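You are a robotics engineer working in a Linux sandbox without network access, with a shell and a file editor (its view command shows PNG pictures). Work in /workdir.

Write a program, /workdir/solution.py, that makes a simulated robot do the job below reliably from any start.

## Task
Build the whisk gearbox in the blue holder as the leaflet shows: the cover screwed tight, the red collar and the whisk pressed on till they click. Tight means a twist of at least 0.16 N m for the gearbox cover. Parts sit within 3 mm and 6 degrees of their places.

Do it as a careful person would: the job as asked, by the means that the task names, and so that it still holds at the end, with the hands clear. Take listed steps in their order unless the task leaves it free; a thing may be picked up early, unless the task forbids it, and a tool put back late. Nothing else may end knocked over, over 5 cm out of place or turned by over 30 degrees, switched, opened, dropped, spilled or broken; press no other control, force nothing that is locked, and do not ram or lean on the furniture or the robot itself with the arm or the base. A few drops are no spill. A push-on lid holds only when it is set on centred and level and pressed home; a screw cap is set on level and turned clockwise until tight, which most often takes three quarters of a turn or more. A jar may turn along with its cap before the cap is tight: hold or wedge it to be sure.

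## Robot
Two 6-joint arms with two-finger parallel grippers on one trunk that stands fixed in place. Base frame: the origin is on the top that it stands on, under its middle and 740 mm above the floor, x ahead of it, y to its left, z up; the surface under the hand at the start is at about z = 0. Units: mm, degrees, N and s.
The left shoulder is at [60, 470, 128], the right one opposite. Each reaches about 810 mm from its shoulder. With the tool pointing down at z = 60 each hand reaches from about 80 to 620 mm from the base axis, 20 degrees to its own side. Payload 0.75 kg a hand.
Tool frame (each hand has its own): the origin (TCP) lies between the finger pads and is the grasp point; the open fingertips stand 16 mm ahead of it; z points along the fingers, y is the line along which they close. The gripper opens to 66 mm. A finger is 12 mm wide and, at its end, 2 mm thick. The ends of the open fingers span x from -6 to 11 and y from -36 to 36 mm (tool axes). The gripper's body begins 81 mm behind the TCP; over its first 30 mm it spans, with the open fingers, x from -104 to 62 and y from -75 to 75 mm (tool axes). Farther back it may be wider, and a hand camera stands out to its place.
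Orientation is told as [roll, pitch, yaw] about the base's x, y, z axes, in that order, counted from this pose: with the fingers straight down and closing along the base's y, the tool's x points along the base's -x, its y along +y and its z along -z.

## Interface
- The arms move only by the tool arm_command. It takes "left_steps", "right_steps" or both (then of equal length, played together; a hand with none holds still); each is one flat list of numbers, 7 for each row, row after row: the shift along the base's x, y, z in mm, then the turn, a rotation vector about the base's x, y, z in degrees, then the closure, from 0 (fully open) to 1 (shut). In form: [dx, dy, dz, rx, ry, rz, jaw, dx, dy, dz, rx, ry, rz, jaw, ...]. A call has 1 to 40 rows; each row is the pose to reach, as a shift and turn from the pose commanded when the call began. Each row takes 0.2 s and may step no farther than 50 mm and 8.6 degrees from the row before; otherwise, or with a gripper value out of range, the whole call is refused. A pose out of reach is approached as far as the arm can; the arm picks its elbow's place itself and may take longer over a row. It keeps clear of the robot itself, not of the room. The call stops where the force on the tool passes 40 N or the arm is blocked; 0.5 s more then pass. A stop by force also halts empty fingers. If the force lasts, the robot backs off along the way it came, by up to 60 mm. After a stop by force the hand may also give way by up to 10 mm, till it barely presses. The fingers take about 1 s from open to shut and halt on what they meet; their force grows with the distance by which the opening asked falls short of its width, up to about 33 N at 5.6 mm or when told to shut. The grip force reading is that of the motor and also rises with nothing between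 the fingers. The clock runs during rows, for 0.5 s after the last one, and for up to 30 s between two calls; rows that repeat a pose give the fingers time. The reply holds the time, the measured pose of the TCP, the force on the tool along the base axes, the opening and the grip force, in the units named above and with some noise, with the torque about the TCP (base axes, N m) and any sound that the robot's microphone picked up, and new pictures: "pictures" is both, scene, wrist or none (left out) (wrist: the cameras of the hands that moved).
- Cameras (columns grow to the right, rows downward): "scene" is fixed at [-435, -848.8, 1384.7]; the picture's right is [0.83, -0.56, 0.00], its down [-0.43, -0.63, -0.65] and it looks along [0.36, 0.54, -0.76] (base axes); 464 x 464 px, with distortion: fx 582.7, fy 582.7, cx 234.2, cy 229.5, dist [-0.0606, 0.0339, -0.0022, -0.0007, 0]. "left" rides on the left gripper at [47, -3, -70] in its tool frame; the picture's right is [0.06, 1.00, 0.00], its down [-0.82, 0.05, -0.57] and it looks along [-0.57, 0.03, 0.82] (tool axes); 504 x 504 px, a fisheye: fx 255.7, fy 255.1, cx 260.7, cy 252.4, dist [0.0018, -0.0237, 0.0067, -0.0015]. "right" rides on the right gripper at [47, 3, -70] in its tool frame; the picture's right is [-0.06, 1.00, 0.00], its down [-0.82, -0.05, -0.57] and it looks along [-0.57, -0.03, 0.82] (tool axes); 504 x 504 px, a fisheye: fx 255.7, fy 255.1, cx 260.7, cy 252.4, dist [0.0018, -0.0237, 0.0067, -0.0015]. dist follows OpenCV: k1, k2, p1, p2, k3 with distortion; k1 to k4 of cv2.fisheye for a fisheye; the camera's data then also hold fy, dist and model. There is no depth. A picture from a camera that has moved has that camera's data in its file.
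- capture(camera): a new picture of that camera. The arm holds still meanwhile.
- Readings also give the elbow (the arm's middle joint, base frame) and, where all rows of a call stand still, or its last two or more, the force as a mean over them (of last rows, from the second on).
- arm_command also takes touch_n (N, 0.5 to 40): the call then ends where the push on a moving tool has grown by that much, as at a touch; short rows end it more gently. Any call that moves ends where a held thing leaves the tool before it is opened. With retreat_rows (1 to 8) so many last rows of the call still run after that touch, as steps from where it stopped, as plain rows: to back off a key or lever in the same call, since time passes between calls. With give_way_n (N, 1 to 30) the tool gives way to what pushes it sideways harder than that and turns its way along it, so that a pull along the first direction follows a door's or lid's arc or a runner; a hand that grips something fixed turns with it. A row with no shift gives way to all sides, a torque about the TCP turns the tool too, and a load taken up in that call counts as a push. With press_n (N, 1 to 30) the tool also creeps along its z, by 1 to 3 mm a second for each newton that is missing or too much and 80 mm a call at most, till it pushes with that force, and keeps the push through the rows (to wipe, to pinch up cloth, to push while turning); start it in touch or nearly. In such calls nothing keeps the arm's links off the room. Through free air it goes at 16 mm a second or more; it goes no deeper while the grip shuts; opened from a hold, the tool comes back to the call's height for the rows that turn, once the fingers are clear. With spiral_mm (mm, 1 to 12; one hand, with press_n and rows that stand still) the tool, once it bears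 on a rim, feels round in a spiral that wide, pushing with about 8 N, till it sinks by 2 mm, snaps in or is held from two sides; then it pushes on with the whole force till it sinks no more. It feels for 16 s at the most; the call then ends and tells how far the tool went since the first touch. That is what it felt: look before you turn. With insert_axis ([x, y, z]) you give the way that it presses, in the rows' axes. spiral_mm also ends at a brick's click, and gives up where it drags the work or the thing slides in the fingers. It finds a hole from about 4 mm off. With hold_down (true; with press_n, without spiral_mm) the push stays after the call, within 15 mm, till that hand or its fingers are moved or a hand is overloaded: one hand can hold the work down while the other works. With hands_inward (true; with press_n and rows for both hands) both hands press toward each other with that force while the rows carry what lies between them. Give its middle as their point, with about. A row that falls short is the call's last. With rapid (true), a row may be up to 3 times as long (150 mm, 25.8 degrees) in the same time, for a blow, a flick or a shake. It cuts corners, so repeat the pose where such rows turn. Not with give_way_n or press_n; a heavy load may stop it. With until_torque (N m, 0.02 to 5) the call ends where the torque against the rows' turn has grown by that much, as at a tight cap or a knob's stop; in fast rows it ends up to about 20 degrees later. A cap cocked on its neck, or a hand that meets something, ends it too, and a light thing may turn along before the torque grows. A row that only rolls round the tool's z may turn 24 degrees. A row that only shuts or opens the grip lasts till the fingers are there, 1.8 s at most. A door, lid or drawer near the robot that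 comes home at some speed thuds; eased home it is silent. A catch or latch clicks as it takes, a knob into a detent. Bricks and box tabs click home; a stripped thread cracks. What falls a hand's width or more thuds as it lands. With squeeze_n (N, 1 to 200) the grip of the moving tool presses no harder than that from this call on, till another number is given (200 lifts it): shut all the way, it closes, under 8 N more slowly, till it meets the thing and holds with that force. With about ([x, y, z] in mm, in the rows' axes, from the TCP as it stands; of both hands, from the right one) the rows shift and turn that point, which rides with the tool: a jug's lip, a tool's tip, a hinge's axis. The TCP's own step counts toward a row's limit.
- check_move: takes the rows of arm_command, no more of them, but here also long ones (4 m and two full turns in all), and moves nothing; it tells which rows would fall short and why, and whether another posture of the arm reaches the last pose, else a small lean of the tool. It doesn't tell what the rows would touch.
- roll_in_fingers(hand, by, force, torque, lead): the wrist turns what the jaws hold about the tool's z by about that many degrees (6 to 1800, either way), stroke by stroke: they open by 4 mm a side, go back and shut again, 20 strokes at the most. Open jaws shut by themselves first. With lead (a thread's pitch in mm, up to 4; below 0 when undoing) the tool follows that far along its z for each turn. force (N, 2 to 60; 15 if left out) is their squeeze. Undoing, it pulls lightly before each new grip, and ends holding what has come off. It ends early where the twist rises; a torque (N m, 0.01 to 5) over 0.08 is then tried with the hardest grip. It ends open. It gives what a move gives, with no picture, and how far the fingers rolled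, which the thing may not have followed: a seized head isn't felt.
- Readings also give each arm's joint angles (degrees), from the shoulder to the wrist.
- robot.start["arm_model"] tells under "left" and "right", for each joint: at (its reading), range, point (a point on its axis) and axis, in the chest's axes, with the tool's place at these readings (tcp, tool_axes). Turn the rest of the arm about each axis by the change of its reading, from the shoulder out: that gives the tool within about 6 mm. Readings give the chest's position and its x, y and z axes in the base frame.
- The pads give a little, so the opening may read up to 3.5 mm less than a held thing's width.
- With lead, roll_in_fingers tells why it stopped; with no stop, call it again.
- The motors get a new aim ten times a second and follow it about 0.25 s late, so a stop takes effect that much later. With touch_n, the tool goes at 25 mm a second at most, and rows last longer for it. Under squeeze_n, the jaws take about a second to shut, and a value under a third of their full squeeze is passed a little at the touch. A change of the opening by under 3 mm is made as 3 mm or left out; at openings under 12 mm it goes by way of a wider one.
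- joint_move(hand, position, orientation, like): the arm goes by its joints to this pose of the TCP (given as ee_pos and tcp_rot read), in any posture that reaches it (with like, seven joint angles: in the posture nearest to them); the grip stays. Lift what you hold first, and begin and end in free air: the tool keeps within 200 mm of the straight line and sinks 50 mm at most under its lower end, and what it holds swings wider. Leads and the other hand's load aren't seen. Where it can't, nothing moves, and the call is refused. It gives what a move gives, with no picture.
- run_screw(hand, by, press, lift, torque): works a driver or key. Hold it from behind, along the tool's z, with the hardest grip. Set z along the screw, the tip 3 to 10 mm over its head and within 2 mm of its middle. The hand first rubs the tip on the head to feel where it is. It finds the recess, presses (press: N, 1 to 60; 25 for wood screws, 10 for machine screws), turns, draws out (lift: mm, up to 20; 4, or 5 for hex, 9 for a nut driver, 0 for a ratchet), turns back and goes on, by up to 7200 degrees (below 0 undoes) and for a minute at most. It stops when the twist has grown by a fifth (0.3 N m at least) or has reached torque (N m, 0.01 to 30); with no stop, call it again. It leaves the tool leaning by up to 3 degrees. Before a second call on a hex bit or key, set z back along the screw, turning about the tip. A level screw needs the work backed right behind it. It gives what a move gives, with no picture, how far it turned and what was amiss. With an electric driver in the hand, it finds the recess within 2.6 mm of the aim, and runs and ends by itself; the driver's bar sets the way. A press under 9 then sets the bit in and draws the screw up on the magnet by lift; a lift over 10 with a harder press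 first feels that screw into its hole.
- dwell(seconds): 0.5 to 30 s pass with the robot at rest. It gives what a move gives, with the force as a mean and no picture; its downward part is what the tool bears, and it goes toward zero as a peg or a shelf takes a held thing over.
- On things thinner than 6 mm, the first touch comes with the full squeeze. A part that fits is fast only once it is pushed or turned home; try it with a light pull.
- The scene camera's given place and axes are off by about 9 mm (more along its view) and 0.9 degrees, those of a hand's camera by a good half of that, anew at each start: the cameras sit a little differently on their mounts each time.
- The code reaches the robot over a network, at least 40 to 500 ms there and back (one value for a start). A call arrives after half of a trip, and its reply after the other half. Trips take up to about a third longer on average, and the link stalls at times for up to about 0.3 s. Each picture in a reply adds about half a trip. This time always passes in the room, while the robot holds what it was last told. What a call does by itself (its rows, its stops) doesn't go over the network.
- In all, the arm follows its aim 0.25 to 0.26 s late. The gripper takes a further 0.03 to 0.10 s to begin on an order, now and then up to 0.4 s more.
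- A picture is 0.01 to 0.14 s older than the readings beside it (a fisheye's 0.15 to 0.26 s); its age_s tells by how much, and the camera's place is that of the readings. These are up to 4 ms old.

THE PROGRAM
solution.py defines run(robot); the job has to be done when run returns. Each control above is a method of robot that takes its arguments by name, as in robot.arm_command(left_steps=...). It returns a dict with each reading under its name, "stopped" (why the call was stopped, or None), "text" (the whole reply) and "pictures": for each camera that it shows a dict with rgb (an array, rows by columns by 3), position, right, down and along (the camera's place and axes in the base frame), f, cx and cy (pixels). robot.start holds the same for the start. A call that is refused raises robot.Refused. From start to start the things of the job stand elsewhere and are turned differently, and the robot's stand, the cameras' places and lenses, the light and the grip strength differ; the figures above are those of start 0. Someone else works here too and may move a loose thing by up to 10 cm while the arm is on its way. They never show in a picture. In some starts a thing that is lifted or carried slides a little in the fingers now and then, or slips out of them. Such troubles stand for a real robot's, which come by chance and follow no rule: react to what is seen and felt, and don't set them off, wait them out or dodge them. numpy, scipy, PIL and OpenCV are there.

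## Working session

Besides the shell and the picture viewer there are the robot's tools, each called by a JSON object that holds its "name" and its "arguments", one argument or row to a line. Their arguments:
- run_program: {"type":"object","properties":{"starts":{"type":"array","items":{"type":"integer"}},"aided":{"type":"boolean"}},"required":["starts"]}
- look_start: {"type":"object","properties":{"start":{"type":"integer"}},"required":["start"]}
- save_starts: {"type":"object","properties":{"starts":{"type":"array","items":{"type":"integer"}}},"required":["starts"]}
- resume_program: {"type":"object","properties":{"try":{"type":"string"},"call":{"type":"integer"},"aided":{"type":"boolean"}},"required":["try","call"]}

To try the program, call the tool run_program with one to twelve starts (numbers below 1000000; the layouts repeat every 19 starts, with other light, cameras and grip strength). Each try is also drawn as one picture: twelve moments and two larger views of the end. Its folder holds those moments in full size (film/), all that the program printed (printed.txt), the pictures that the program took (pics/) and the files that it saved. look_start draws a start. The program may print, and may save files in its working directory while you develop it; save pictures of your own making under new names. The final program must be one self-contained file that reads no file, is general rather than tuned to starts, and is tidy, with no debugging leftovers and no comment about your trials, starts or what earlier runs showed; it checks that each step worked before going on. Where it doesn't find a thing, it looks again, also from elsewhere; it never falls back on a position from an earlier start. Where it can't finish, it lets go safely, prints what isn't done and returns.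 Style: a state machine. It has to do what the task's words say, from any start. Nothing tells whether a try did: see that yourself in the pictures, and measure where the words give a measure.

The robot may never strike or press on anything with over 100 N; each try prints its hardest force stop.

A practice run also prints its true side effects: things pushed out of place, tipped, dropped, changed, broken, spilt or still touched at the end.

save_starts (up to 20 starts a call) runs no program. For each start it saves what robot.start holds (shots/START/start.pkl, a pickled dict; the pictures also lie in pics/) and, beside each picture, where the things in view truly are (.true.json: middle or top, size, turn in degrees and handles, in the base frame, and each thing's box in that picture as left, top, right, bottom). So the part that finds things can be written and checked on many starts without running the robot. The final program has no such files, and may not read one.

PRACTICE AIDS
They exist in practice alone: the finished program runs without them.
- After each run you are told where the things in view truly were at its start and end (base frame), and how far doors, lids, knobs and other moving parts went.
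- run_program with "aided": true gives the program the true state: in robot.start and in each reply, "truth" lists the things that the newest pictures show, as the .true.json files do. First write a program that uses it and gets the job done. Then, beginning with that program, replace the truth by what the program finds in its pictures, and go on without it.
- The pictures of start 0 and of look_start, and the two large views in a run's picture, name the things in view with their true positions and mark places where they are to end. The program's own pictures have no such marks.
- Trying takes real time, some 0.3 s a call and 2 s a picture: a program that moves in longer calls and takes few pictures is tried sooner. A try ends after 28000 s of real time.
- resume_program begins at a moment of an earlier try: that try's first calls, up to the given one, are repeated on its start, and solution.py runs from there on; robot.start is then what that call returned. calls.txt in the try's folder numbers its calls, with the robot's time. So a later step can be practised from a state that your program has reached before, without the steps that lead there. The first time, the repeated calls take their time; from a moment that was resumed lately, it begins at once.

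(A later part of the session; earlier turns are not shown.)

```bash
cd /workdir && cat src/10_geometry.py src/20_camera.py
```

```text
"""Builds the whisk gearbox in the blue holder, in the order of the leaflet.

The arms' readings are some millimetres and degrees off, so every picture of a hand camera is
also used to calibrate that arm against the fingers, the holder and the trays. Lengths are in
mm and angles in degrees.
"""
import copy

import cv2
import numpy as np

RAD = np.pi / 180
X, Y, Z = np.eye(3)


def turn(vector):
    """The rotation matrix of a rotation vector."""
    return cv2.Rodrigues(np.asarray(vector, float) * RAD)[0]


def turn_vector(matrix):
    return cv2.Rodrigues(np.ascontiguousarray(matrix))[0].ravel() / RAD


def tool_axes(yaw, pitch=0.0, roll=0.0):
    """The tool's axes for an orientation as the robot tells it."""
    return turn(yaw * Z) @ turn(pitch * Y) @ turn(roll * X) @ np.diag([-1.0, 1.0, -1.0])


def unit(vector):
    return vector / (np.linalg.norm(vector, axis=-1, keepdims=True) + 1e-12)


def length(vector):
    return np.linalg.norm(vector, axis=-1)


def dot(a, b):
    return (a * b).sum(-1)


def wrap(angle, period=360.0):
    return (angle + period / 2) % period - period / 2


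def heading(vector):
    return np.arctan2(vector[..., 1], vector[..., 0]) / RAD


def towards(angle):
    """The level unit vector of a heading."""
    angle = np.asarray(angle, float) * RAD
    return np.stack([np.cos(angle), np.sin(angle), 0 * angle], -1)


def turn_onto(a, b):
    """The least rotation that takes unit vector a to unit vector b."""
    axis = np.cross(a, b)
    return turn(unit(axis) * np.arctan2(length(axis), a @ b) / RAD)


class Pose:
    """A place p with axes R; calling it carries points from its own frame to the outer one."""

    def __init__(self, p, axes=None):
        self.p = np.array(p, float)
        self.R = np.eye(3) if axes is None else axes

    def __call__(self, points):
        return np.asarray(points, float) @ self.R.T + self.p

    def __matmul__(self, other):
        return Pose(self(other.p), self.R @ other.R)

    def __add__(self, shift):
        return Pose(self.p + shift, self.R)

    def inverse(self):
        return Pose(-self.R.T @ self.p, self.R.T)

    def gap(self, other):
        """Shift and rotation vector from this pose to the other."""
        return np.r_[other.p - self.p, turn_vector(other.R @ self.R.T)]

    def moved(self, gap):
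        return Pose(self.p + gap[:3], turn(gap[3:]) @ self.R)

    def at_height(self, z):
        return Pose([self.p[0], self.p[1], z], self.R)


class Chain:
    """Kinematics of one arm."""

    JOINTS = [0, 1, 3, 4, 5, 6]

    def __init__(self, start, side):
        model = start['arm_model'][side]
        chest = Pose(start['chest position'], np.array(start['chest axes']).T)
        self.zero = np.array(model['at'])[self.JOINTS]
        self.limits = np.array(model['range'])[self.JOINTS]
        self.points = chest(np.array(model['point'])[self.JOINTS])
        self.axes = unit(np.array(model['axis'])[self.JOINTS] @ chest.R.T)
        self.tool = chest @ Pose(model['tcp'], turn(turn_vector(np.array(model['tool_axes']).T)))
        self.shoulder = self.points[1]

    def links(self, joints):
        """The tool's pose, and a point on each joint's axis with that axis."""
        rotation, shift, points, axes = np.eye(3), np.zeros(3), [], []
        for point, axis, angle in zip(self.points, self.axes, joints - self.zero):
            points.append(rotation @ point + shift)
            axes.append(rotation @ axis)
            rotation = rotation @ turn(axis * angle)
            shift = points[-1] - rotation @ point
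        return Pose(shift, rotation) @ self.tool, np.array(points), np.array(axes)

    def forward(self, joints):
        return self.links(joints)[0]

    def solve(self, goal, seed):
        """The joint angles nearest to the seed that reach the goal, or None."""
        joints = np.array(seed, float)
        for _ in range(20):
            pose, points, axes = self.links(joints)
            error = pose.gap(goal)
            if np.abs(error).max() < 0.01:
                return joints
            slope = np.vstack([np.cross(axes, pose.p - points).T * RAD, axes.T])
            step = np.linalg.solve(slope.T @ slope + 1e-4 * np.eye(6), slope.T @ error)
            joints += step * min(1.0, 25 / np.abs(step[:5]).max())
        return None

    def reach(self, goal):
        """The joint angles for the goal with the elbow and the forearm's upper side up, or None."""
        seed = self.zero.copy()
        seed[0] += self.axes[0][2] * wrap(heading(goal.p - self.shoulder) - heading(self.tool.p - self.shoulder))
        joints = self.solve(goal, seed)
        if joints is None:
            return None
        if abs(wrap(joints[3])) > 90:
            joints[3:] = joints[3] + 180, -joints[4], joints[5] + 180
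        joints = wrap(joints)
        return joints if (joints > self.limits[:, 0] + 6).all() and (joints < self.limits[:, 1] - 6).all() else None

    def sweep(self, first, last, pace):
        """Poses on the way by the joints from first to last, about pace mm apart."""
        coarse = [self.forward(joints) for joints in np.linspace(first, last, 7)]
        gaps = np.array([a.gap(b) for a, b in zip(coarse, coarse[1:])])
        count = int(np.ceil(6 * max(length(gaps[:, :3]).max() / pace, length(gaps[:, 3:]).max() / 6.5, 1 / 6)))
        return [self.forward(joints) for joints in np.linspace(first, last, count + 1)[1:]]


class Obstacle:
    """An upright box with rounded edges that stands on the bench; it may lean along its x."""

    def __init__(self, pose, top, half=(0.0, 0.0), radius=0.0, lean=0.0):
        self.frame, self.top, self.half, self.radius, self.lean = pose.inverse(), top, np.array(half), radius, lean

    def distances(self, points):
        local = self.frame(points)
        local[..., 0] -= self.lean * points[..., 2]
        aside = length(np.maximum(np.abs(local[..., :2]) - self.half, 0)) - self.radius
        return np.maximum(aside, points[..., 2] - self.top)


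def clearances(points, obstacles):
    """How far the points stay from each obstacle."""
    return np.array([obstacle.distances(points).min() for obstacle in obstacles])
# ---------------------------------------------------------------- pictures and edges

BRIGHT = np.array([1.0, 1.0, 1.0]) / 3
RED = np.array([1.0, -0.5, -0.5])
GREEN = np.array([-0.5, 1.0, -0.5])
BLUE = np.array([-0.5, -0.5, 1.0])
ANY = np.zeros(3)
BENCH = np.array([112.5, 150.0, 131.5])

# Corners of a finger's outline in the tool frame, y counted from half the opening.
FINGER_OUTLINE = np.array([[14.79, 15.85, -15], [9.21, 0.16, 16], [-1.02, -0.04, 15.23], [-21.27, 5.72, -40]])
FINGER_ROOT = np.array([[-29, 7, -62], [-29, 70, -62], [30, 70, -55], [21, 33, -45]])


class Edges:
    """Points on edges, each with its tangent and the colour by which its left side stands out."""

    def __init__(self, points, tangents, colour):
        self.points, self.tangents = points, tangents
        self.colour = np.broadcast_to(colour, points.shape)

    @staticmethod
    def circle(radius, z, colour, count=48, centre=(0.0, 0.0)):
        angles = (np.arange(count) + 0.5) * 360 / count
        return Edges(radius * towards(angles) + [centre[0], centre[1], z], towards(angles + 90), colour)

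    @staticmethod
    def line(start, end, colour, count, trim=0.0):
        start, end = np.array(start, float), np.array(end, float)
        along = unit(end - start)
        steps = np.linspace(trim, length(end - start) - trim, count)
        return Edges(start + steps[:, None] * along, np.tile(along, (count, 1)), colour)

    @staticmethod
    def rectangle(half_x, half_y, z, colour, count, trim):
        corners = np.array([[1, -1, 1], [1, 1, 1], [-1, 1, 1], [-1, -1, 1]]) * [half_x, half_y, z]
        return Edges.join(*(Edges.line(corners[k - 1], corners[k], colour, count, trim) for k in range(4)))

    @staticmethod
    def join(*many):
        return Edges(*(np.vstack([getattr(e, name) for e in many]) for name in ('points', 'tangents', 'colour')))

    def __getitem__(self, chosen):
        return Edges(self.points[chosen], self.tangents[chosen], self.colour[chosen])

    def __len__(self):
        return len(self.points)

    def placed(self, pose):
        return Edges(pose(self.points), self.tangents @ pose.R.T, self.colour)

    def wall_seen(self, eye):
        """The sine of the angle under which the wall below each edge point is seen; below 0 it is hidden."""
        return dot(np.cross(self.tangents, Z), unit(eye - self.points))


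def behind_cylinder(points, eye, centre, radius, top):
    """Which points an upright cylinder hides from the eye."""
    way = eye - points
    flat, offset = way[:, :2], points[:, :2] - centre[:2]
    limit = np.clip((top - points[:, 2]) / np.maximum(way[:, 2], 1e-6), 0, 1)
    nearest = np.clip(-dot(offset, flat) / (dot(flat, flat) + 1e-9), 0, limit)
    return (length(offset + flat * nearest[:, None]) < radius) & (limit > 0)


def tint(rgb):
    """Colour without its brightness: each channel's logarithm less their mean."""
    logarithm = np.log(rgb.astype(np.float32) + 8)
    return logarithm - logarithm.mean(-1, keepdims=True)


def greenness(rgb):
    """1 on the bare bench, falling to 0 on anything that is not green."""
    shade, bench = tint(rgb), tint(BENCH)
    return np.clip(((shade[..., 1:2] - shade[..., ::2]) / (bench[1] - bench[::2])).min(-1), 0, 1)


def white_balance(rgb):
    """The gains that give the bench in a picture its standard colour."""
    colours = cv2.blur(rgb, (5, 5)).reshape(-1, 3).astype(np.float32)
    bench = colours[(greenness(colours) > 0.2) & (colours[:, 1] > 70) & (colours[:, 1] > 1.1 * colours[:, 0])]
    return BENCH / np.median(bench, 0) if len(bench) > 5000 else np.ones(3)


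class View:
    """One picture of a hand camera, with the camera's pose as far as it is known."""

    def __init__(self, picture, pose, gains):
        self.pose = pose
        self.rgb = (picture['rgb'] * gains).astype(np.float32)
        self.rgb *= white_balance(self.rgb)[1]
        self.smooth = cv2.GaussianBlur(self.rgb, (0, 0), 0.6)
        self.focal = np.array([picture['f'], picture['fy']])
        self.centre = np.array([picture['cx'], picture['cy']])
        self.lens = np.r_[picture['dist'][::-1], 1.0]
        rows, columns = np.mgrid[:self.rgb.shape[0], :self.rgb.shape[1]]
        inside = np.hypot(columns - self.centre[0], rows - self.centre[1]) < 1.07 * self.focal[0]
        inside &= rows < self.centre[1] + 0.72 * self.focal[1]
        self.clear = cv2.erode(inside.astype(np.uint8), np.ones((5, 5)), borderValue=0)

    def project(self, points):
        local = (points - self.pose.p) @ self.pose.R
        radius = length(local[..., :2]) + 1e-9
        angle = np.minimum(np.arctan2(radius, local[..., 2]), 1.4)
        scale = angle * np.polyval(self.lens, angle ** 2) / radius
        return local[..., :2] * scale[..., None] * self.focal + self.centre

    def rays(self, pixels):
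        offset = (np.asarray(pixels, float) - self.centre) / self.focal
        angle = radius = length(offset) + 1e-9
        for _ in range(8):
            angle = radius / np.polyval(self.lens, angle ** 2)
        local = np.concatenate([offset * (np.sin(angle) / radius)[..., None], np.cos(angle)[..., None]], -1)
        return local @ self.pose.R.T

    def showing(self, image):
        """This view with another image in place of its picture."""
        other = copy.copy(self)
        other.smooth = image.astype(np.float32)
        return other

    def blurred(self, blur):
        return self.showing(cv2.GaussianBlur(self.rgb, (0, 0), blur))

    def cover(self, points, margin=4):
        """Marks the hull of these points as blocking the view."""
        hull = cv2.convexHull(np.round(self.project(points)).astype(np.int32))
        cv2.fillConvexPoly(self.clear, hull, 0)
        cv2.polylines(self.clear, [hull], True, 0, 2 * margin)

    def is_clear(self, pixels):
        index = np.clip(np.round(pixels).astype(int), 0, np.array(self.clear.shape[::-1]) - 1)
        return self.clear[index[..., 1], index[..., 0]] > 0

    def colours(self, pixels):
        return cv2.remap(self.smooth, pixels.astype(np.float32), None, cv2.INTER_LINEAR, borderMode=cv2.BORDER_REPLICATE)

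    def crossing(self, edges):
        """Each edge point's pixel, the way across its edge there, and how fast it goes that way as it moves."""
        pixels = self.project(edges.points)
        across = unit(self.project(edges.points + 0.05 * edges.tangents) - pixels)[:, ::-1] * [-1, 1]
        slope = np.stack([dot(self.project(edges.points + 0.05 * axis) - pixels, across) for axis in (X, Y, Z)], 1)
        return pixels, across, slope / 0.05

    def match(self, edges, reach, least=8.0):
        """Seeks each edge point across its edge, up to reach pixels away.

        Gives the distance to what was found in pixels, the slope as from crossing, and which points were found.
        """
        pixels, across, slope = self.crossing(edges)
        along = across[:, ::-1] * [1, -1]
        steps = np.arange(-reach - 1.5, reach + 1.51, 0.5)
        track = pixels[:, None] + steps[:, None] * across[:, None]
        profile = sum(self.colours(track + side * along[:, None]) for side in (-1, 0, 1)) / 3
        change, steps = profile[:, :-4] - profile[:, 4:], steps[2:-2]
        strength = np.where(edges.colour.any(1)[:, None], dot(change, edges.colour[:, None]), length(change) / 1.7)
        peaks = (strength[:, 1:-1] >= strength[:, :-2]) & (strength[:, 1:-1] > strength[:, 2:])
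        score = np.where(peaks, strength[:, 1:-1] * np.exp(-0.5 * (steps[1:-1] / reach) ** 2), 0)
        best = score.argmax(1) + 1
        before, peak, after = (strength[np.arange(len(best)), best + k] for k in (-1, 0, 1))
        distance = steps[best] + 0.25 * (before - after) / np.minimum(before - 2 * peak + after, -1e-6)
        found = (score.max(1) > 0) & (peak > least)
        return np.where(found, distance, 0.0), slope, found

    def contrast(self, edges, offsets):
        """How well the edges show when shifted by each of the offsets, from -1 to 1."""
        along = 1.5 * self.crossing(edges)[1][:, ::-1] * [1, -1]
        across, pixels = along[:, ::-1] * [-1, 1], self.project(edges.points + offsets[:, None])
        change, drift = (self.colours(pixels - way) - self.colours(pixels + way) for way in (across, along))
        strength = np.where(edges.colour.any(1), dot(change, edges.colour), length(change) - 1.5 * length(drift))
        clear = self.is_clear(pixels)
        return (np.tanh(strength / 25) * clear).sum(1) / np.maximum(clear.sum(1), len(edges) / 2)

    def visible(self, edges):
        return edges[self.is_clear(self.project(edges.points))]


def edge_weights(distance, found, reach):
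    """Weights of edge matches: wary while the search is wide, and deaf to outliers."""
    noise = max(0.5, reach / 4)
    return found / noise ** 2 / (1 + (distance / noise) ** 2)
```

```bash
cd /workdir && cat src/30_calibration.py src/40_arm.py
```

```text
# ---------------------------------------------------------------- fixtures and calibration

class Fixture:
    """A thing that stays in its place and whose edges show where a camera is.

    looks: how it looks from above, as boxes (kind of colour, half x, half y), each painted over the last.
    """

    def __init__(self, belief, name, half, top, colour, looks):
        self.belief, self.name, self.half, self.top, self.looks = belief, name, np.array(half), top, looks
        self.rim = Edges.rectangle(*half, top, colour, 20, 7)
        self.slot = belief.allot([100.0, 100.0, 100.0])
        self.known = False

    @property
    def pose(self):
        x, y, yaw = self.belief.mean[self.slot]
        return Pose([x, y, 0], turn(yaw * Z))

    def put(self, pose):
        self.belief.reset(self.slot, [*pose.p[:2], heading(pose.R[:, 0])], [40.0, 40.0, 10.0])
        self.known = True

    def covers(self, points, margin=0.0):
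        return self.known & (np.abs(self.pose.inverse()(points)[..., :2]) < self.half + margin).all(-1)


class Box(Fixture):
    """A tray, or the block for the whisk; floor is the height at which things lie on it."""

    def __init__(self, belief, name, half, top, floor, colour, looks):
        super().__init__(belief, name, half, top, colour, looks)
        self.floor, self.colour = floor, colour

    def coarse(self, view):
        """The view in which to seek the edges from afar: only what stands out from the bench shows."""
        return view.showing(-60 * greenness(view.smooth)[..., None] * self.colour / (self.colour @ self.colour))

    def edges(self, eye):
        rim = self.rim.placed(self.pose)
        return rim[(rim.wall_seen(eye) < 0) & (length(rim.points - eye) < 460)]

    def obstacles(self):
        if self.floor == self.top:
            return [Obstacle(self.pose, self.top, self.half)]
        return [Obstacle(self.pose + self.pose.R[:, axis] * side * (self.half[axis] - 3), self.top,
                         np.where(np.arange(2) == axis, 4, self.half)) for axis in (0, 1) for side in (1, -1)]


class Holder(Fixture):
    """The blue block on its plate, with the gear base; built holds the radius and top of what stands on that."""

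    PLATE, PLATE_TOP = np.array([37.5, 61.45]), 6.0
    DRUM_RADIUS, DRUM_TOP = 25.65, 36.0
    PINS = 12.6 * towards([0, 120, 240])

    def __init__(self, belief):
        looks = [('bare', 66, 52), (None, 50, 70), ('blue', 33, 41), (None, 32, 32), ('dark', 15, 15)]
        super().__init__(belief, 'holder', (38.1, 45.95), 20.0, BLUE, looks)
        self.floor = self.top
        plate = Edges.rectangle(*self.PLATE, self.PLATE_TOP, RED + BRIGHT, 16, 3)
        self.plate = plate[np.abs(plate.points[:, 1]) > self.half[1] + 3]
        drum = Edges.circle(self.DRUM_RADIUS, self.DRUM_TOP, -BLUE - BRIGHT)
        self.drum = drum[np.abs(wrap(heading(drum.points), 120)) > 22]
        self.built = []

    def obstacles(self):
        return [Obstacle(self.pose, self.top, self.half), Obstacle(self.pose, self.PLATE_TOP, self.PLATE),
                Obstacle(self.pose, 27, radius=30), Obstacle(self.pose, self.DRUM_TOP, radius=self.DRUM_RADIUS),
                *(Obstacle(Pose(self.pose(pin)), 46, radius=2) for pin in self.PINS)]

    def coarse(self, view):
        """The view in which to seek the edges from afar: light and shade are taken out."""
        return view.showing(100 * tint(view.smooth))

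    def edges(self, eye):
        eye = self.pose.inverse()(eye)
        plate = self.plate[self.plate.wall_seen(eye) < 0.15]
        past_block = plate.points + (eye - plate.points) * (self.top - self.PLATE_TOP) / (eye[2] - self.PLATE_TOP)
        plate = plate[np.abs(past_block[:, 1]) > self.half[1] + 2]
        edges = Edges.join(self.rim[self.rim.wall_seen(eye) < 0.01], plate)
        edges = edges[~behind_cylinder(edges.points, eye, np.zeros(3), 30.5, 27.0)]
        edges = edges[~behind_cylinder(edges.points, eye, np.zeros(3), self.DRUM_RADIUS + 1.5, self.DRUM_TOP + 3)]
        edges = Edges.join(edges, self.drum[self.drum.wall_seen(eye) < -0.15])
        for radius, top in self.built:
            edges = edges[~behind_cylinder(edges.points, eye, np.zeros(3), radius + 1.5, top)]
        return edges.placed(self.pose)


class Belief:
    """A Gaussian estimate of the arms' errors, the cameras' mounts and the fixtures' places."""

    def __init__(self):
        self.mean, self.spread = np.zeros(0), np.zeros((0, 0))

    def allot(self, deviations):
        slot = slice(len(self.mean), len(self.mean) + len(deviations))
        self.mean = np.pad(self.mean, (0, len(deviations)))
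        self.spread = np.pad(self.spread, (0, len(deviations)))
        self.reset(slot, 0.0, deviations)
        return slot

    def reset(self, slot, mean, deviations):
        self.fade(slot, 0.0, deviations)
        self.mean[slot] = mean

    def saved(self):
        return self.mean.copy(), self.spread.copy()

    def restore(self, saved):
        self.mean, self.spread = saved[0].copy(), saved[1].copy()

    def loosen(self, slot, deviations):
        self.spread[slot, slot] += np.diag(np.square(deviations))

    def fade(self, slot, kept, deviations):
        """Lets these values drift back towards zero, keeping a share of what was known."""
        self.mean[slot] *= kept
        self.spread[slot, :] *= kept
        self.spread[:, slot] *= kept
        self.spread[slot, slot] += np.diag(np.square(deviations)) * (1 - kept ** 2)

    def update(self, measure, reaches):
        """Takes in one picture; measure(reach) gives slopes, distances and weights at the present mean."""
        start, knowledge = self.mean.copy(), np.linalg.inv(self.spread)
        for reach in reaches:
            slope, distance, weight = measure(reach)
            total = knowledge + slope.T @ (slope * weight[:, None])
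            self.mean += np.linalg.solve(total, slope.T @ (weight * distance) - knowledge @ (self.mean - start))
        self.spread = np.linalg.inv(total)


class Eye:
    """An arm's hand camera, and what its pictures have told about that arm's errors."""

    WANDER = np.array([0.08, 0.2, 0.2, 0.25, 0.25, 0.2])

    def __init__(self, belief, chain, picture, tool):
        self.belief, self.chain = belief, chain
        self.offset = belief.allot([2.5] * 6)
        self.wander = belief.allot(self.WANDER)
        self.mount = belief.allot([6.0] * 3 + [0.5] * 3)
        axes = np.array([picture['right'], picture['down'], picture['along']]).T
        self.told_mount = tool.inverse() @ Pose(picture['position'], turn(turn_vector(axes)))
        self.gains = white_balance(picture['rgb'])
        self.last_joints = np.zeros(6)

    def memory(self, joints):
        """The share of the error seen in the last picture that still holds at these joint angles."""
        return np.exp(-length(joints - self.last_joints) / 60)

    def bias(self, joints):
        """True joint angles less read ones."""
        return self.belief.mean[self.offset] + self.memory(joints) * self.belief.mean[self.wander]

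    def in_tool(self):
        return self.told_mount.moved(self.belief.mean[self.mount])

    def fit_fingers(self, picture, opening):
        """Finds the camera's place on the hand from the outline of the empty fingers."""
        view, outline = View(picture, self.in_tool(), self.gains), []
        for side in (1, -1):
            corners = ((FINGER_OUTLINE + opening / 2 * Y) * [1, side, 1])
            for start, end, count in zip(corners, corners[1:], (14, 5, 20)):
                ends = (start, end)[::side]
                outline.append(Edges.line(*ends, -BRIGHT, count, 0.1 * length(end - start)))
        outline = Edges.join(*outline)

        def measure(reach):
            view.pose = self.in_tool()
            distance, slope, found = view.match(outline, reach, 15)
            slopes = np.zeros((len(outline), len(self.belief.mean)))
            slopes[:, self.mount] = -np.hstack([slope, np.cross(outline.points - view.pose.p, slope) * RAD])
            return slopes, distance, edge_weights(distance, found, reach)

        self.belief.update(measure, (25, 20, 15, 10, 6, 4, 3, 2, 2))

    def place(self, view):
        """Gives the view the pose that is now believed."""
        view.tool = self.chain.forward(view.joints + self.bias(view.joints))
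        view.pose = view.tool @ self.in_tool()

    def view(self, picture, joints, opening):
        view = View(picture, self.in_tool(), self.gains)
        finger = np.vstack([FINGER_OUTLINE, FINGER_ROOT]) + opening / 2 * Y
        finger = np.linspace(finger, np.roll(finger, 1, 0), 5).reshape(-1, 3)
        for side in (1, -1):
            view.cover(finger * [1, side, 1])
        view.eye, view.joints, view.matched = self, joints, {}
        self.place(view)
        return view

    def learn(self, view, fixtures, hints, load):
        """Fits the fixtures in a view, leaving out those that do not fit.

        hints: roughly the pixels of some fixtures' rims; load: points in the tool frame that hide them.
        """
        self.belief.fade(self.wander, 0.95 * self.memory(view.joints), self.WANDER)
        self.last_joints = view.joints
        fixtures, before, free = list(fixtures), self.belief.saved(), view.clear.copy()
        if load is not None:
            view.cover(view.tool(load))
        coarse = {fixture: fixture.coarse(view) for fixture in fixtures}

        def measure(reach):
            tool, points, axes = self.chain.links(view.joints + self.bias(view.joints))
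            view.pose = tool @ self.in_tool()
            by_joint = np.vstack([np.cross(axes, view.pose.p - points).T * RAD, axes.T])
            rows, view.matched = [(np.zeros((0, len(self.belief.mean))), np.zeros(0), np.zeros(0))], {}
            for fixture in fixtures:
                edges = view.visible(fixture.edges(view.pose.p))
                if reach > 15 and fixture in hints:
                    edges = fixture.rim.placed(fixture.pose)
                    pixels, across, slope = view.crossing(edges)
                    distance, found = dot(hints[fixture] - pixels, across), np.ones(len(edges), bool)
                elif reach <= 15 and len(edges) >= 12:
                    coarse[fixture].pose = view.pose
                    distance, slope, found = (coarse[fixture] if reach > 3 else view).match(edges, reach)
                else:
                    continue
                by_camera = -np.hstack([slope, np.cross(edges.points - view.pose.p, slope) * RAD])
                slopes = np.zeros((len(edges), len(self.belief.mean)))
                slopes[:, self.offset] = slopes[:, self.wander] = by_camera @ by_joint
                slopes[:, self.mount] = by_camera @ np.kron(np.eye(2), tool.R)
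                slopes[:, fixture.slot] = np.c_[slope[:, :2], np.cross(edges.points - fixture.pose.p, slope)[:, 2] * RAD]
                rows.append((slopes, distance, edge_weights(distance, found, reach)))
                view.matched[fixture] = (found & (np.abs(distance) < 1)).mean(), len(edges)
            return tuple(np.concatenate(column) for column in zip(*rows))

        while True:
            self.belief.update(measure, (40, 30, 20, 15, 10, 6, 4, 3, 2, 2)[0 if hints else 4:])
            worst = min(view.matched, key=view.matched.get, default=None)
            if worst is None or view.matched[worst][0] > 0.6:
                break
            fixtures.remove(worst)
            self.belief.restore(before)
        view.clear = free
        self.place(view)
# ---------------------------------------------------------------- arms

FINGERTIP = np.array([4.1, 0.0, 15.6])
FULL_OPENING = 66.0


class Trouble(Exception):
    """A step did not work out; it may be tried again."""


def hand_outline(opening):
    """Points on the fingers, the gripper's body and the wrist, in the tool frame."""
    z = np.r_[np.arange(16, -20, -4), np.arange(-24, -81, -8)]
    levels = [-81, -45, -15, 0, 16]
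    back, front, thickness = (np.interp(z, levels, sizes) for sizes in
                              ([-30, -23, -12.5, -7, -1], [30, 21, 15, 12, 9.3], [42, 33, 16, 9, 2.5]))
    fingers = [np.stack([x, side * (opening / 2 + y), z], 1) for side in (1, -1)
               for x in (back, (back + front) / 2, front) for y in (0 * z, thickness)]
    body = np.stack(np.meshgrid(np.linspace(-104, 62, 9), np.linspace(-75, 75, 8), [-81, -125]), -1).reshape(-1, 3)
    camera = [[x, y, -60] for x in (42, 66) for y in (-20, 0, 20)]
    return np.vstack([*fingers, body, camera, *(Edges.circle(50, z, ANY, 10).points for z in (-160, -200, -240))])


class Arm:
    """Moves one hand to true poses, allowing for the arm's errors and its joints' friction."""

    MOST_ROWS = 40

    def __init__(self, robot, side, bench):
        self.robot, self.side, self.bench = robot, side, bench
        self.chain = Chain(robot.start, side)
        self.sign = np.sign(self.chain.shoulder[1])
        self.home = Pose([240, 300 * self.sign, 200], tool_axes(-20 * self.sign))
        self.lead = np.zeros(6)
        self.asked_opening = FULL_OPENING
        self.load = None
        self.read(robot.start)
        self.eye = Eye(bench.belief, self.chain, self.picture, self.chain.forward(self.joints))
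        self.eye.fit_fingers(self.picture, self.opening)

    def read(self, reply):
        self.reply, self.picture = reply, (reply.get('pictures') or {}).get(self.side)
        told = Pose(self.reading('ee_pos'), tool_axes(*self.reading('tcp_rot')[::-1]))
        rounded = self.reading('joint angles')[Chain.JOINTS]
        exact = self.chain.solve(told, rounded)
        self.joints = exact if exact is not None and np.abs(exact - rounded).max() < 0.5 else rounded
        self.opening = float(self.reading('opening'))

    def reading(self, name):
        return np.array(self.reply[f'{self.side}_{name}'], float)

    @property
    def true_joints(self):
        return self.joints + self.eye.bias(self.joints)

    @property
    def tool(self):
        return self.chain.forward(self.true_joints)

    def play(self, pose):
        """How far each joint's aim must lead it before friction lets it move."""
        return np.array([0.14, 0.0017 * length((pose.p - self.chain.shoulder)[:2]), 0.37, 0.17, 0.18, 0.12])

    def line(self, goal, pace, start=None):
        """Poses along the straight way to the goal, at most pace mm apart."""
        start = start or self.tool
        gap = start.gap(goal)
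        count = int(np.ceil(max(length(gap[:3]) / pace, length(gap[3:]) / 5, 1)))
        return [start.moved(gap * k / count) for k in range(1, count + 1)]

    def rows(self, poses):
        """The rows that take the tool through these poses, and the joints' aims in the last."""
        joints, true, lead = self.joints, self.true_joints, self.lead
        origin, rows = self.chain.forward(joints + lead), []
        for pose in poses:
            true = self.chain.solve(pose, true)
            if true is None:
                raise Trouble('a place is out of reach')
            following = true - self.eye.bias(true - self.eye.bias(joints))
            play = self.play(pose)
            lead = np.clip(np.clip(lead, -play, play) + 12 * (following - joints), -play, play)
            joints = following
            rows.append([*origin.gap(self.chain.forward(joints + lead)), 1 - self.asked_opening / FULL_OPENING])
        return np.array(rows), joints + lead

    def steps(self, rows):
        return {f'{self.side}_steps': [float(value) for value in np.ravel(rows)]}

    def follow(self, poses, look=False, rest=1, contact=False, **options):
        """Plays the poses, one a row; with contact, the hand may end pressed against something."""
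        while len(poses) + rest + look > self.MOST_ROWS:
            self.follow(poses[:28], rest=0, **options)
            poses = poses[28:]
        rows, aims = self.rows(poses + poses[-1:] * (rest + look))
        self.read(self.robot.arm_command(**self.steps(rows), pictures='wrist' if look else 'none', **options))
        play = np.inf if contact else self.play(poses[-1])
        self.lead = np.clip(aims - self.joints, -play, play)
        if self.reply['stopped']:
            self.lead = np.zeros(6)
            raise Trouble(self.reply['stopped'])

    def move(self, goal, pace=30.0, **options):
        self.follow(self.line(goal, pace), **options)

    def settle(self, goal, tolerance, pace=4.0):
        """Moves to the goal and corrects till it is within the tolerance along the tool's axes."""
        for _ in range(6):
            self.move(goal, pace)
            if (np.abs((goal.p - self.tool.p) @ goal.R) < tolerance).all():
                return

    def stand(self, rows=3, look=False, **options):
        """A call whose rows stand still."""
        row = [0, 0, 0, 0, 0, 0, 1 - self.asked_opening / FULL_OPENING]
        self.read(self.robot.arm_command(**self.steps([row] * rows), pictures='wrist' if look else 'none', **options))

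    def set_opening(self, opening, **options):
        """Works the fingers while the hand stands still."""
        self.asked_opening = min(opening, FULL_OPENING)
        self.stand(**options)

    def look(self, afresh=False):
        """The hand camera's view from where the arm stands; afresh, the fixtures are sought all over it."""
        picture, self.picture = self.picture or self.robot.capture(camera=self.side)['pictures'][self.side], None
        view = self.eye.view(picture, self.joints, self.opening)
        self.bench.learn(view, afresh, self.load)
        return view

    def awkwardness(self, pose, rise=0.0, twist=0.0):
        """How ill the pose, and one as much higher as rise, suit the arm; twist is the wrist's roll wished for."""
        joints = self.chain.reach(pose + rise * Z)
        if joints is None or joints[2] < 20 or (rise and self.chain.reach(pose) is None):
            return np.inf
        return (max(0.0, 60 - joints[2]) / 12) ** 2 + ((joints[5] - twist) / 70) ** 2

    def route(self, goal, obstacles):
        """Poses that go up, across as low as is safe, and down to the goal."""
        start, best, least = self.tool, None, np.inf
        outline = hand_outline(max(self.opening, self.asked_opening))
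        outline = outline if self.load is None else np.vstack([outline, self.load])
        for detour in ([], [self.home]):
            for height in np.arange(min(start.p[2], goal.p[2]), 300, 15):
                up, *others = (pose.at_height(max(height, pose.p[2])) for pose in (start, *detour, goal))
                joints = [self.chain.solve(up, self.true_joints)] + [self.chain.reach(pose) for pose in others]
                if any(angles is None for angles in joints) or height / 2 > least:
                    break
                across = [pose for ends in zip(joints, joints[1:]) for pose in self.chain.sweep(*ends, 30)]
                room = clearances(np.array([pose(outline) for pose in [up] + across]), obstacles)
                cost = np.square(np.maximum(0, 25 - room)).sum() + height / 2 + 100 * len(detour)
                if room.min() > 2 and cost < least:
                    best, least = self.line(up, 15) + across + self.line(goal, 15, across[-1]), cost
        return best

    def can_follow(self, poses):
        """Whether the robot expects to get through these poses."""
        rows, _ = self.rows(poses)
        rows = rows[::-(len(rows) // self.MOST_ROWS + 1)][::-1]
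        return 'fall short' not in self.robot.check_move(**self.steps(rows))['text']

    def travel(self, goal, obstacles, onward=(), **options):
        """Goes to the goal if there is a way there and on through the onward poses; tells whether it did."""
        poses = self.route(goal, obstacles)
        if poses is None or not self.can_follow(poses + list(onward)):
            return False
        self.follow(poses, **options)
        return True
```

```bash
cd /workdir && cat src/45_map.py src/50_parts.py src/55_whisk.py
```

```text
# ---------------------------------------------------------------- the bench from above

def ramp(values, low, high):
    return np.clip((values - low) / (high - low), 0, 1)


def grain(rgb):
    """The products of an image's slopes down and across, scaled to reach 1 on any clear edge."""
    down, across = (cv2.Sobel(np.log(rgb + 30), cv2.CV_32F, k, 1 - k) for k in (0, 1))
    products = np.stack([dot(down, down), dot(down, across), dot(across, across)], -1)
    return products / (products[..., :1] + products[..., 2:] + 0.3)


def grain_weights(tangents):
    """Weights for grain that reward an edge along these tangents, given down and across, and punish one athwart."""
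    down, across = np.moveaxis(unit(tangents), -1, 0)
    return np.stack([across ** 2 - down ** 2 / 2, -3 * down * across, down ** 2 - across ** 2 / 2], -1)


class Map:
    """Views laid onto a level plane; each cell comes from the view that shows it best."""

    def __init__(self, views, height, cell):
        self.cell, self.grain = cell, None
        self.points = np.stack(np.meshgrid(np.arange(-120, 600, cell), np.arange(-560, 560, cell), [height],
                                           indexing='ij'), -1)[:, :, 0]
        self.rgb, self.sharpness = np.zeros(self.points.shape, np.float32), np.zeros(self.points.shape[:2])
        for view in views:
            pixels = view.project(self.points)
            sharpness = view.is_clear(pixels) * (view.pose.p[2] - height) / length(self.points - view.pose.p) ** 2
            better = sharpness > np.maximum(self.sharpness, 1 / 1400)
            self.rgb[better], self.sharpness[better] = view.colours(pixels)[better], sharpness[better]
        self.seen = (self.sharpness > 0).astype(np.float32)
        shade, bare = tint(self.rgb), ramp(greenness(self.rgb), 0.15, 0.6)
        blue = ramp(shade[..., 2] - shade[..., 0], 0.25, 0.45) * (1 - bare)
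        self.kinds = {'bare': bare, 'taken': 1 - bare, 'blue': blue, 'dark': ramp(self.rgb.max(-1), 135, 105),
                      'pale': ramp(self.rgb.min(-1), 80, 120) * (1 - bare - blue)}

    def offsets(self, half):
        """The offsets of the cells in a square about its middle."""
        steps = np.arange(-(half // self.cell), half // self.cell + 1) * self.cell
        return np.stack(np.meshgrid(steps, steps, [0.0], indexing='ij'), -1)[:, :, 0]

    def mean(self, image, region, least=0.8):
        """The image's mean over the region about each cell; the unseen counts as 0 where less than least is seen."""
        kernel = (region / region.sum()).astype(np.float32)
        total, seen = (cv2.filter2D((layer * self.seen).astype(np.float32), -1, kernel, borderType=cv2.BORDER_CONSTANT)
                       for layer in (image, 1.0))
        return total / np.maximum(seen, least)

    def along(self, edges):
        """How much of these edges shows, either way round, about each cell."""
        if self.grain is None:
            self.grain = grain(self.rgb) * cv2.erode(self.seen, np.ones((5, 5)))[..., None]
        cells = np.round(edges.points[:, :2] / self.cell).astype(int)
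        half = np.abs(cells).max()
        kernel = np.zeros((2 * half + 1, 2 * half + 1, 3), np.float32)
        np.add.at(kernel, tuple((cells + half).T), grain_weights(edges.tangents[:, :2]) / len(edges))
        return sum(cv2.filter2D(self.grain[..., k], -1, kernel[..., k], borderType=cv2.BORDER_CONSTANT) for k in range(3))

    def peaks(self, score, count, apart):
        """The cells with the highest scores, each at least so far from a higher one."""
        score, cells = score.copy(), []
        for _ in range(count):
            cells.append(np.unravel_index(score.argmax(), score.shape))
            cv2.circle(score, tuple(map(int, cells[-1][::-1])), int(apart / self.cell), -1, -1)
        return [self.points[cell] for cell in cells]

    def match(self, looks, yaws, least=0.8):
        """Where something that looks like this stands, and how well it agrees."""
        offsets, scores = self.offsets(1.2 * max(length(box[1:3]) for box in looks)), []
        for yaw in yaws:
            local, painted = offsets @ turn(yaw * Z), np.full(offsets.shape[:2], -1)
            for index, (_, half_x, half_y, *shift) in enumerate(looks):
                painted[(np.abs(local[..., 0] - sum(shift)) < half_x) & (np.abs(local[..., 1]) < half_y)] = index
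            shares = [self.mean(self.kinds[box[0]], painted == index, least) for index, box in enumerate(looks) if box[0]]
            scores.append(np.prod(np.maximum(shares, 0), 0) ** (1 / len(shares)))
        turned, row, column = np.unravel_index(np.argmax(scores), np.shape(scores))
        return Pose(self.points[row, column], turn(yaws[turned] * Z)).at_height(0), scores[turned][row, column]
# ---------------------------------------------------------------- parts

class Shape:
    """A round part with its foot at z = 0.

    drums: radius and top of its stacked cylinders; face: inner and outer radius, height and shade of its main face;
    rings: circles that show all round; rims: circles that show only where the wall below them is hidden;
    rough: circles too ragged to measure by; walls: radius, bottom, top and colour of sides that show against the bench.
    """

    def __init__(self, drums, face, rings=(), rims=(), rough=(), walls=(), blur=0.6):
        self.drums, self.face, self.walls, self.blur = drums, face, walls, blur
        self.rings, self.rims, self.rough = ([Edges.circle(*circle) for circle in group] for group in (rings, rims, rough))
        self.radius, self.height = max(radius for radius, _ in drums), drums[-1][1]

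    def groups(self, pose, eye, rough):
        """The edges that show from the eye, feature by feature."""
        eye = pose.inverse()(eye)
        groups = self.rings + [rim[rim.wall_seen(eye) < 0.03] for rim in self.rims] + (self.rough if rough else [])
        for radius, low, high, colour in self.walls:
            spread = np.arccos(min(1.0, radius / length(eye[:2]))) / RAD
            if spread > 60:
                groups.append(Edges.join(*(
                    Edges.line(*(radius * towards(heading(eye) + side * spread) + np.outer([low, high][::side], Z)),
                               colour, 12, 1) for side in (1, -1))))
        for radius, top in self.drums:
            groups = [edges[(length(edges.points[:, :2]) < radius + 0.5)
                            | ~behind_cylinder(edges.points, eye, np.zeros(3), radius + 1, top)] for edges in groups]
        return [edges.placed(pose) for edges in groups if len(edges)]

    def hull(self, pose):
        feet = [0.0] + [top for _, top in self.drums]
        return pose(np.vstack([Edges.circle(radius + 1, z, ANY, 16).points
                               for (radius, top), foot in zip(self.drums, feet) for z in (foot, top)]))

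    def obstacles(self, pose):
        return [Obstacle(pose, pose.p[2] + top, radius=radius) for radius, top in self.drums]

    def likeness(self, rgb):
        """How like the main face these colours are, from 0 to 1."""
        red, green, blue = np.moveaxis(np.log(rgb + 8), -1, 0)
        shade = np.array(self.face[3])
        spread = 0.13 + 0.3 * length(shade[:2])
        return np.exp(-0.5 * (((red - green - shade[0]) ** 2 + (blue - green - shade[1]) ** 2) / spread ** 2
                              + ((green - shade[2]) / 0.45) ** 2))

    def candidates(self, views, heights, obstacles):
        """Poses in which the part may stand, going by its main face alone."""
        inner, outer, height, _ = self.face
        above = Map(views, height + 3, 1.5 if outer < 20 else 2.5)
        radius = length(above.offsets(outer))
        score = above.mean(self.likeness(above.rgb), (radius >= inner) & (radius <= outer - 0.6))
        score *= above.along(Edges.circle(outer, 0, ANY))
        poses = [Pose([*place[:2], heights(place)]) for place in above.peaks(score, 24, outer)]
        return [pose for pose in poses if clearances(self.hull(pose + 4 * Z), obstacles).min() > -4.5][:8]

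    def presence(self, view, pose):
        """How well the part's edges and colour show at this pose, from 0 to 1."""
        inner, outer, height, _ = self.face
        pixels = view.project(pose(Edges.circle((inner + outer) / 2, height, ANY, 24).points))
        likeness = np.sort(self.likeness(view.colours(pixels[None])[0]) * view.is_clear(pixels))[8:].mean()
        shares = [view.contrast(edges, np.zeros((1, 3)))[0] for edges in self.groups(pose, view.pose.p, True)]
        return float(np.sqrt(likeness) * np.prod(np.maximum(shares, 0.02)) ** (1 / len(shares)))

    def locate(self, view, pose, spans, slack):
        """Finds the part within spans of the pose along the pose's x and y, and measures its place.

        slack: how far it may lie from that plane. Gives its pose and the share of its edges that fit.
        """
        grids = np.meshgrid(*(np.arange(-span, span + 0.1, 0.5) for span in spans))
        offsets = np.stack([grid.ravel() for grid in grids], 1) @ pose.R.T[:2]
        start = pose = pose + offsets[sum(view.contrast(edges, offsets) for edges in self.groups(pose, view.pose.p, True)).argmax()]
        stiffness = pose.R @ np.diag([0.1, 0.1, slack ** -2]) @ pose.R.T
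        view = view.blurred(self.blur)
        for reach in (4, 3, 2, 2):
            edges = view.visible(Edges.join(*self.groups(pose, view.pose.p, False)))
            if len(edges) < 10:
                return pose, 0.0
            distance, slope, found = view.match(edges, reach, 4)
            weight = edge_weights(distance, found, reach)
            pose = pose + np.linalg.solve(stiffness + slope.T @ (slope * weight[:, None]),
                                          slope.T @ (weight * distance) - stiffness @ (pose.p - start.p))
        return pose, float((found & (np.abs(distance) < 0.8)).mean())


def pin_heading(view, pose):
    """The heading, in the deck's frame and within 60 degrees, of one of its three pins."""
    angles = np.arange(-60, 60, 1.0)
    posts = Holder.PINS[0, 0] * towards(angles[:, None] + [0, 120, 240])[:, :, None] + np.outer(np.arange(17.5, 26.1, 1), Z)
    pixels = view.project(pose(posts.reshape(len(angles), -1, 3)))
    shade = np.log(view.colours(pixels).mean(-1) + 8)
    unlike = np.minimum(np.abs(shade - np.median(shade, 0)), 0.3) * view.is_clear(pixels)
    score = np.convolve(np.tile(unlike.mean(1), 3), np.hanning(23), 'same')[120:240]
    return angles[score.argmax()]


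class Part:
    """What is known beforehand of one kind of part.

    width, grip: where the fingertips take it, as its width there and the height above its foot;
    meet, seat, release: the height of its foot where it first meets the build, where it is home and where it is let go;
    leans: the angles between its axis and the fingers at which it can be held; depth: how far the fingertips pass the grip.
    """

    def __init__(self, name, shape, width, grip, meet, seat, release=None, leans=(0, 12, 24), depth=0):
        self.name, self.shape, self.width, self.grip, self.meet, self.seat = name, shape, width, grip, meet, seat
        self.release, self.leans, self.depth = release or seat, leans, depth

    def held(self, lean):
        """Its pose in the tool frame when it is held at this lean."""
        axes = tool_axes(0, -lean).T
        grip = self.grip + (0 if self.depth else 5 * np.sin(lean * RAD))
        return Pose(FINGERTIP - self.depth * Z - grip * axes[:, 2], axes)


PINION = Part('brass pinion', Shape(
    [(2.5, 9), (6.3, 18)], (0, 5.7, 18, (0.2, -0.55, 5.1)),
    rings=[(5.7, 18, RED + BRIGHT)], blur=1.8), 12, 14, 36, 27, release=31.5)
WHITE_PLANET = Part('white planet gear', Shape(
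    [(7.6, 9)], (2.8, 6.8, 9, (0, 0.03, 5.5)),
    rings=[(2.05, 9, -BRIGHT, 24)], rough=[(6.9, 9, BRIGHT + RED)]), 13, 2.5, 46, 36)
BELL = Part('yellow bell gear', Shape(
    [(22.5, 12), (6.3, 26)], (9, 22.5, 12, (0.1, -0.6, 5.35)),
    rims=[(22.5, 12, -BLUE, 72)]), 45, 5.5, 46, 36)
DECK = Part('pin deck', Shape(
    [(25.6, 16)], (9, 25.6, 16, (0, 0.04, 5.2)),
    rings=[(6.8, 16, -BRIGHT, 36)], rims=[(25.6, 16, ANY, 72)]), 51, 7, 52, 36)
BLACK_PLANET = Part('black planet gear', Shape(
    [(7.6, 9)], (2.8, 6.8, 9, (-0.08, 0.15, 4.25)),
    rings=[(2.05, 9, -2.5 * BRIGHT, 24)], rough=[(6.9, 9, -BRIGHT)]), 13, 2.5, 62, 52)
SPINDLE = Part('spindle gear', Shape(
    [(22.5, 12), (4.9, 40)], (9, 22.5, 12, (0, 0.04, 5.45)),
    rings=[(3.0, 40, -BRIGHT, 24)], rims=[(22.5, 12, ANY, 72)], walls=[(4.9, 14, 38, -BRIGHT)]), 45, 4.5, 62, 53)
BUSH = Part('brass bush', Shape(
    [(7.7, 9)], (5.2, 7.7, 9, (0.08, -0.38, 5.15)),
    rings=[(7.7, 9, BRIGHT - BLUE), (5.2, 9, BLUE - BRIGHT, 32)]), 15, 2.5, 93, 65)
BEARING = Part('spindle bearing', Shape(
    [(11.7, 8)], (5.5, 11.2, 8, (-0.02, 0.05, 4.7)),
    rings=[(10.2, 8, -BRIGHT), (7.2, 8, BRIGHT, 36), (5.3, 8, -BRIGHT, 32)]), 23, 2.5, 93, 74)
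COVER = Part('gearbox cover', Shape(
    [(28.5, 42), (22, 49), (15, 56), (10.5, 68)], (0, 28.5, 42, (0.02, 0.03, 4.1)),
    rings=[(5.2, 68, -3 * BRIGHT, 36)], rims=[(28.5, 42, -BRIGHT, 72)]), 21, 58.5, 52, 30)
COLLAR = Part('nose collar', Shape(
    [(14.6, 10.5)], (6.5, 14.6, 10.5, (0.95, 0.08, 4.5)),
    rings=[(5.8, 10.5, -RED, 36)], rims=[(14.6, 10.5, RED)]), 29, 2.5, 94.5, 86)
class Whisk:
    """The whisk; its z runs from the tip of the shank to the top of the balloon."""

    PROFILE = np.array([[0, 12, 12, 17, 17, 57, 57, 75, 95, 105, 114, 123, 131, 137, 139],
                        [2.5, 2.5, 4.75, 4.75, 6.75, 6.75, 4, 9.5, 17.5, 20.5, 21.5, 19.5, 14.5, 7, 1]])
    HANDLE_TOP, BALANCE, LENGTH = 57.0, 65.0, 139.0

    def __init__(self):
        along = np.arange(60, 136, 4.0)
        wires = np.array([self.radii(along)[:, None] * towards(angle) + along[:, None] * Z for angle in range(0, 360, 36)])
        self.wires = Edges(wires.reshape(-1, 3), unit(np.gradient(wires, axis=1)).reshape(-1, 3), ANY)

    def radii(self, along):
        return np.interp(along, *self.PROFILE)

    def hull(self, pose):
        return pose(np.vstack([Edges.circle(radius + 1, z, ANY, 8).points for z, radius in self.PROFILE.T]))

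    def obstacles(self, pose):
        along = np.arange(0, 132, 6.0)
        return [Obstacle(Pose(point), point[2] + radius, radius=radius + 1)
                for point, radius in zip(pose(np.outer(along, Z)), self.radii(along + 3))]

    def lying(self, place, direction, heights):
        """The pose in which it rests with its balance point over the place; heights gives what lies below."""
        along = np.arange(0.5, self.LENGTH, 1.0)
        under = heights(place * (1 - Z) + np.outer(along - self.BALANCE, towards(direction))) + self.radii(along)
        rises = np.arange(-14, 14.1, 0.25)
        balance = (under - np.outer(np.sin(rises * RAD), along - self.BALANCE)).max(1)
        axes = turn(direction * Z) @ turn((90 - rises[balance.argmin()]) * Y)
        return Pose([place[0], place[1], balance.min()], axes) + -self.BALANCE * axes[:, 2]

    def sides(self, pose, eye):
        """The outline of the handle, its neck and the shank."""
        side = unit(np.cross(pose.inverse()(eye), Z))
        return Edges.join(*(Edges.line(*(sign * radius * side + np.outer([low, high][::sign], Z)), ANY, count, 1)
                            for radius, low, high, count in ((2.5, 0, 12, 8), (4.75, 12, 17, 3), (6.75, 17, 57, 16))
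                            for sign in (1, -1))).placed(pose)

    def candidates(self, views, heights, obstacles):
        """Poses in which it may lie, going by the run of its wires."""
        above, directions = Map(views, 20, 2.0), np.arange(0, 360, 8)
        for obstacle in obstacles:
            above.seen *= obstacle.distances(above.points * [1, 1, 0]) > 4
        wires = self.wires[self.wires.points[:, 0] > -1]
        scores = np.array([above.along(wires.placed(self.lying(np.zeros(3), direction, lambda points: 0)))
                           for direction in directions])
        poses = []
        for place in above.peaks(scores.max(0), 4, 25):
            direction = directions[scores[:, (above.points == place).all(-1)].argmax()]
            poses += [self.lying(place, direction, heights), self.lying(place + 80 * towards(direction), direction + 180, heights)]
        return poses

    def climb(self, views, pose, heights, step):
        """The lying pose near this one in which it shows best."""
        def rate(guess):
            return sum(self.presence(view, self.lying(guess, guess[2], heights)) for view in views)

        best = np.r_[pose(self.BALANCE * Z)[:2], heading(pose.R[:, 2])]
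        score = rate(best)
        while step > 0.4:
            along, across = towards([best[2], best[2] + 90])
            ways = np.array([2 * along, across, Z - 0.8 * across, Z + 0.5 * across])
            guesses = best + step * np.vstack([ways, -ways])
            scores = [rate(guess) for guess in guesses]
            if max(scores) > score + 1e-3:
                best, score = guesses[np.argmax(scores)], max(scores)
            else:
                step /= 2
        return self.lying(best, best[2], heights)

    def presence(self, view, pose):
        """How well the wires and the handle show at this pose, from 0 to 1."""
        if not hasattr(view, 'grain'):
            view.grain = view.showing(cv2.GaussianBlur(grain(view.smooth), (0, 0), 1.2))
        shares = []
        for edges in (self.wires.placed(pose), self.sides(pose, view.pose.p)):
            pixels = view.project(edges.points)
            clear = view.is_clear(pixels)
            tangents = (view.project(edges.points + 0.05 * edges.tangents) - pixels)[:, ::-1]
            shares.append(dot(view.grain.colours(pixels[None])[0], grain_weights(tangents)) @ clear / max(clear.sum(), 0.6 * len(clear)))
        axis = view.project(pose(np.outer(np.arange(2, self.HANDLE_TOP, 3), Z)))
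        return 0.6 * shares[0] + 0.4 * shares[1] - 0.3 * greenness(view.colours(axis[None])).mean()


WHISK = Part('wire whisk', Whisk(), 13.5, 37, 93, 81, leans=(62, 70, 78), depth=5)

# The leaflet's steps: each part, and the pin that it goes on if it does not go on the axis.
STEPS = [(PINION, None), (WHITE_PLANET, 0), (WHITE_PLANET, 1), (WHITE_PLANET, 2), (BELL, None), (DECK, None),
         (BLACK_PLANET, 0), (BLACK_PLANET, 1), (BLACK_PLANET, 2), (SPINDLE, None), (BUSH, None), (BEARING, None),
         (COVER, None), (COLLAR, None), (WHISK, None)]
PARTS = list(dict.fromkeys(part for part, _ in STEPS))
```

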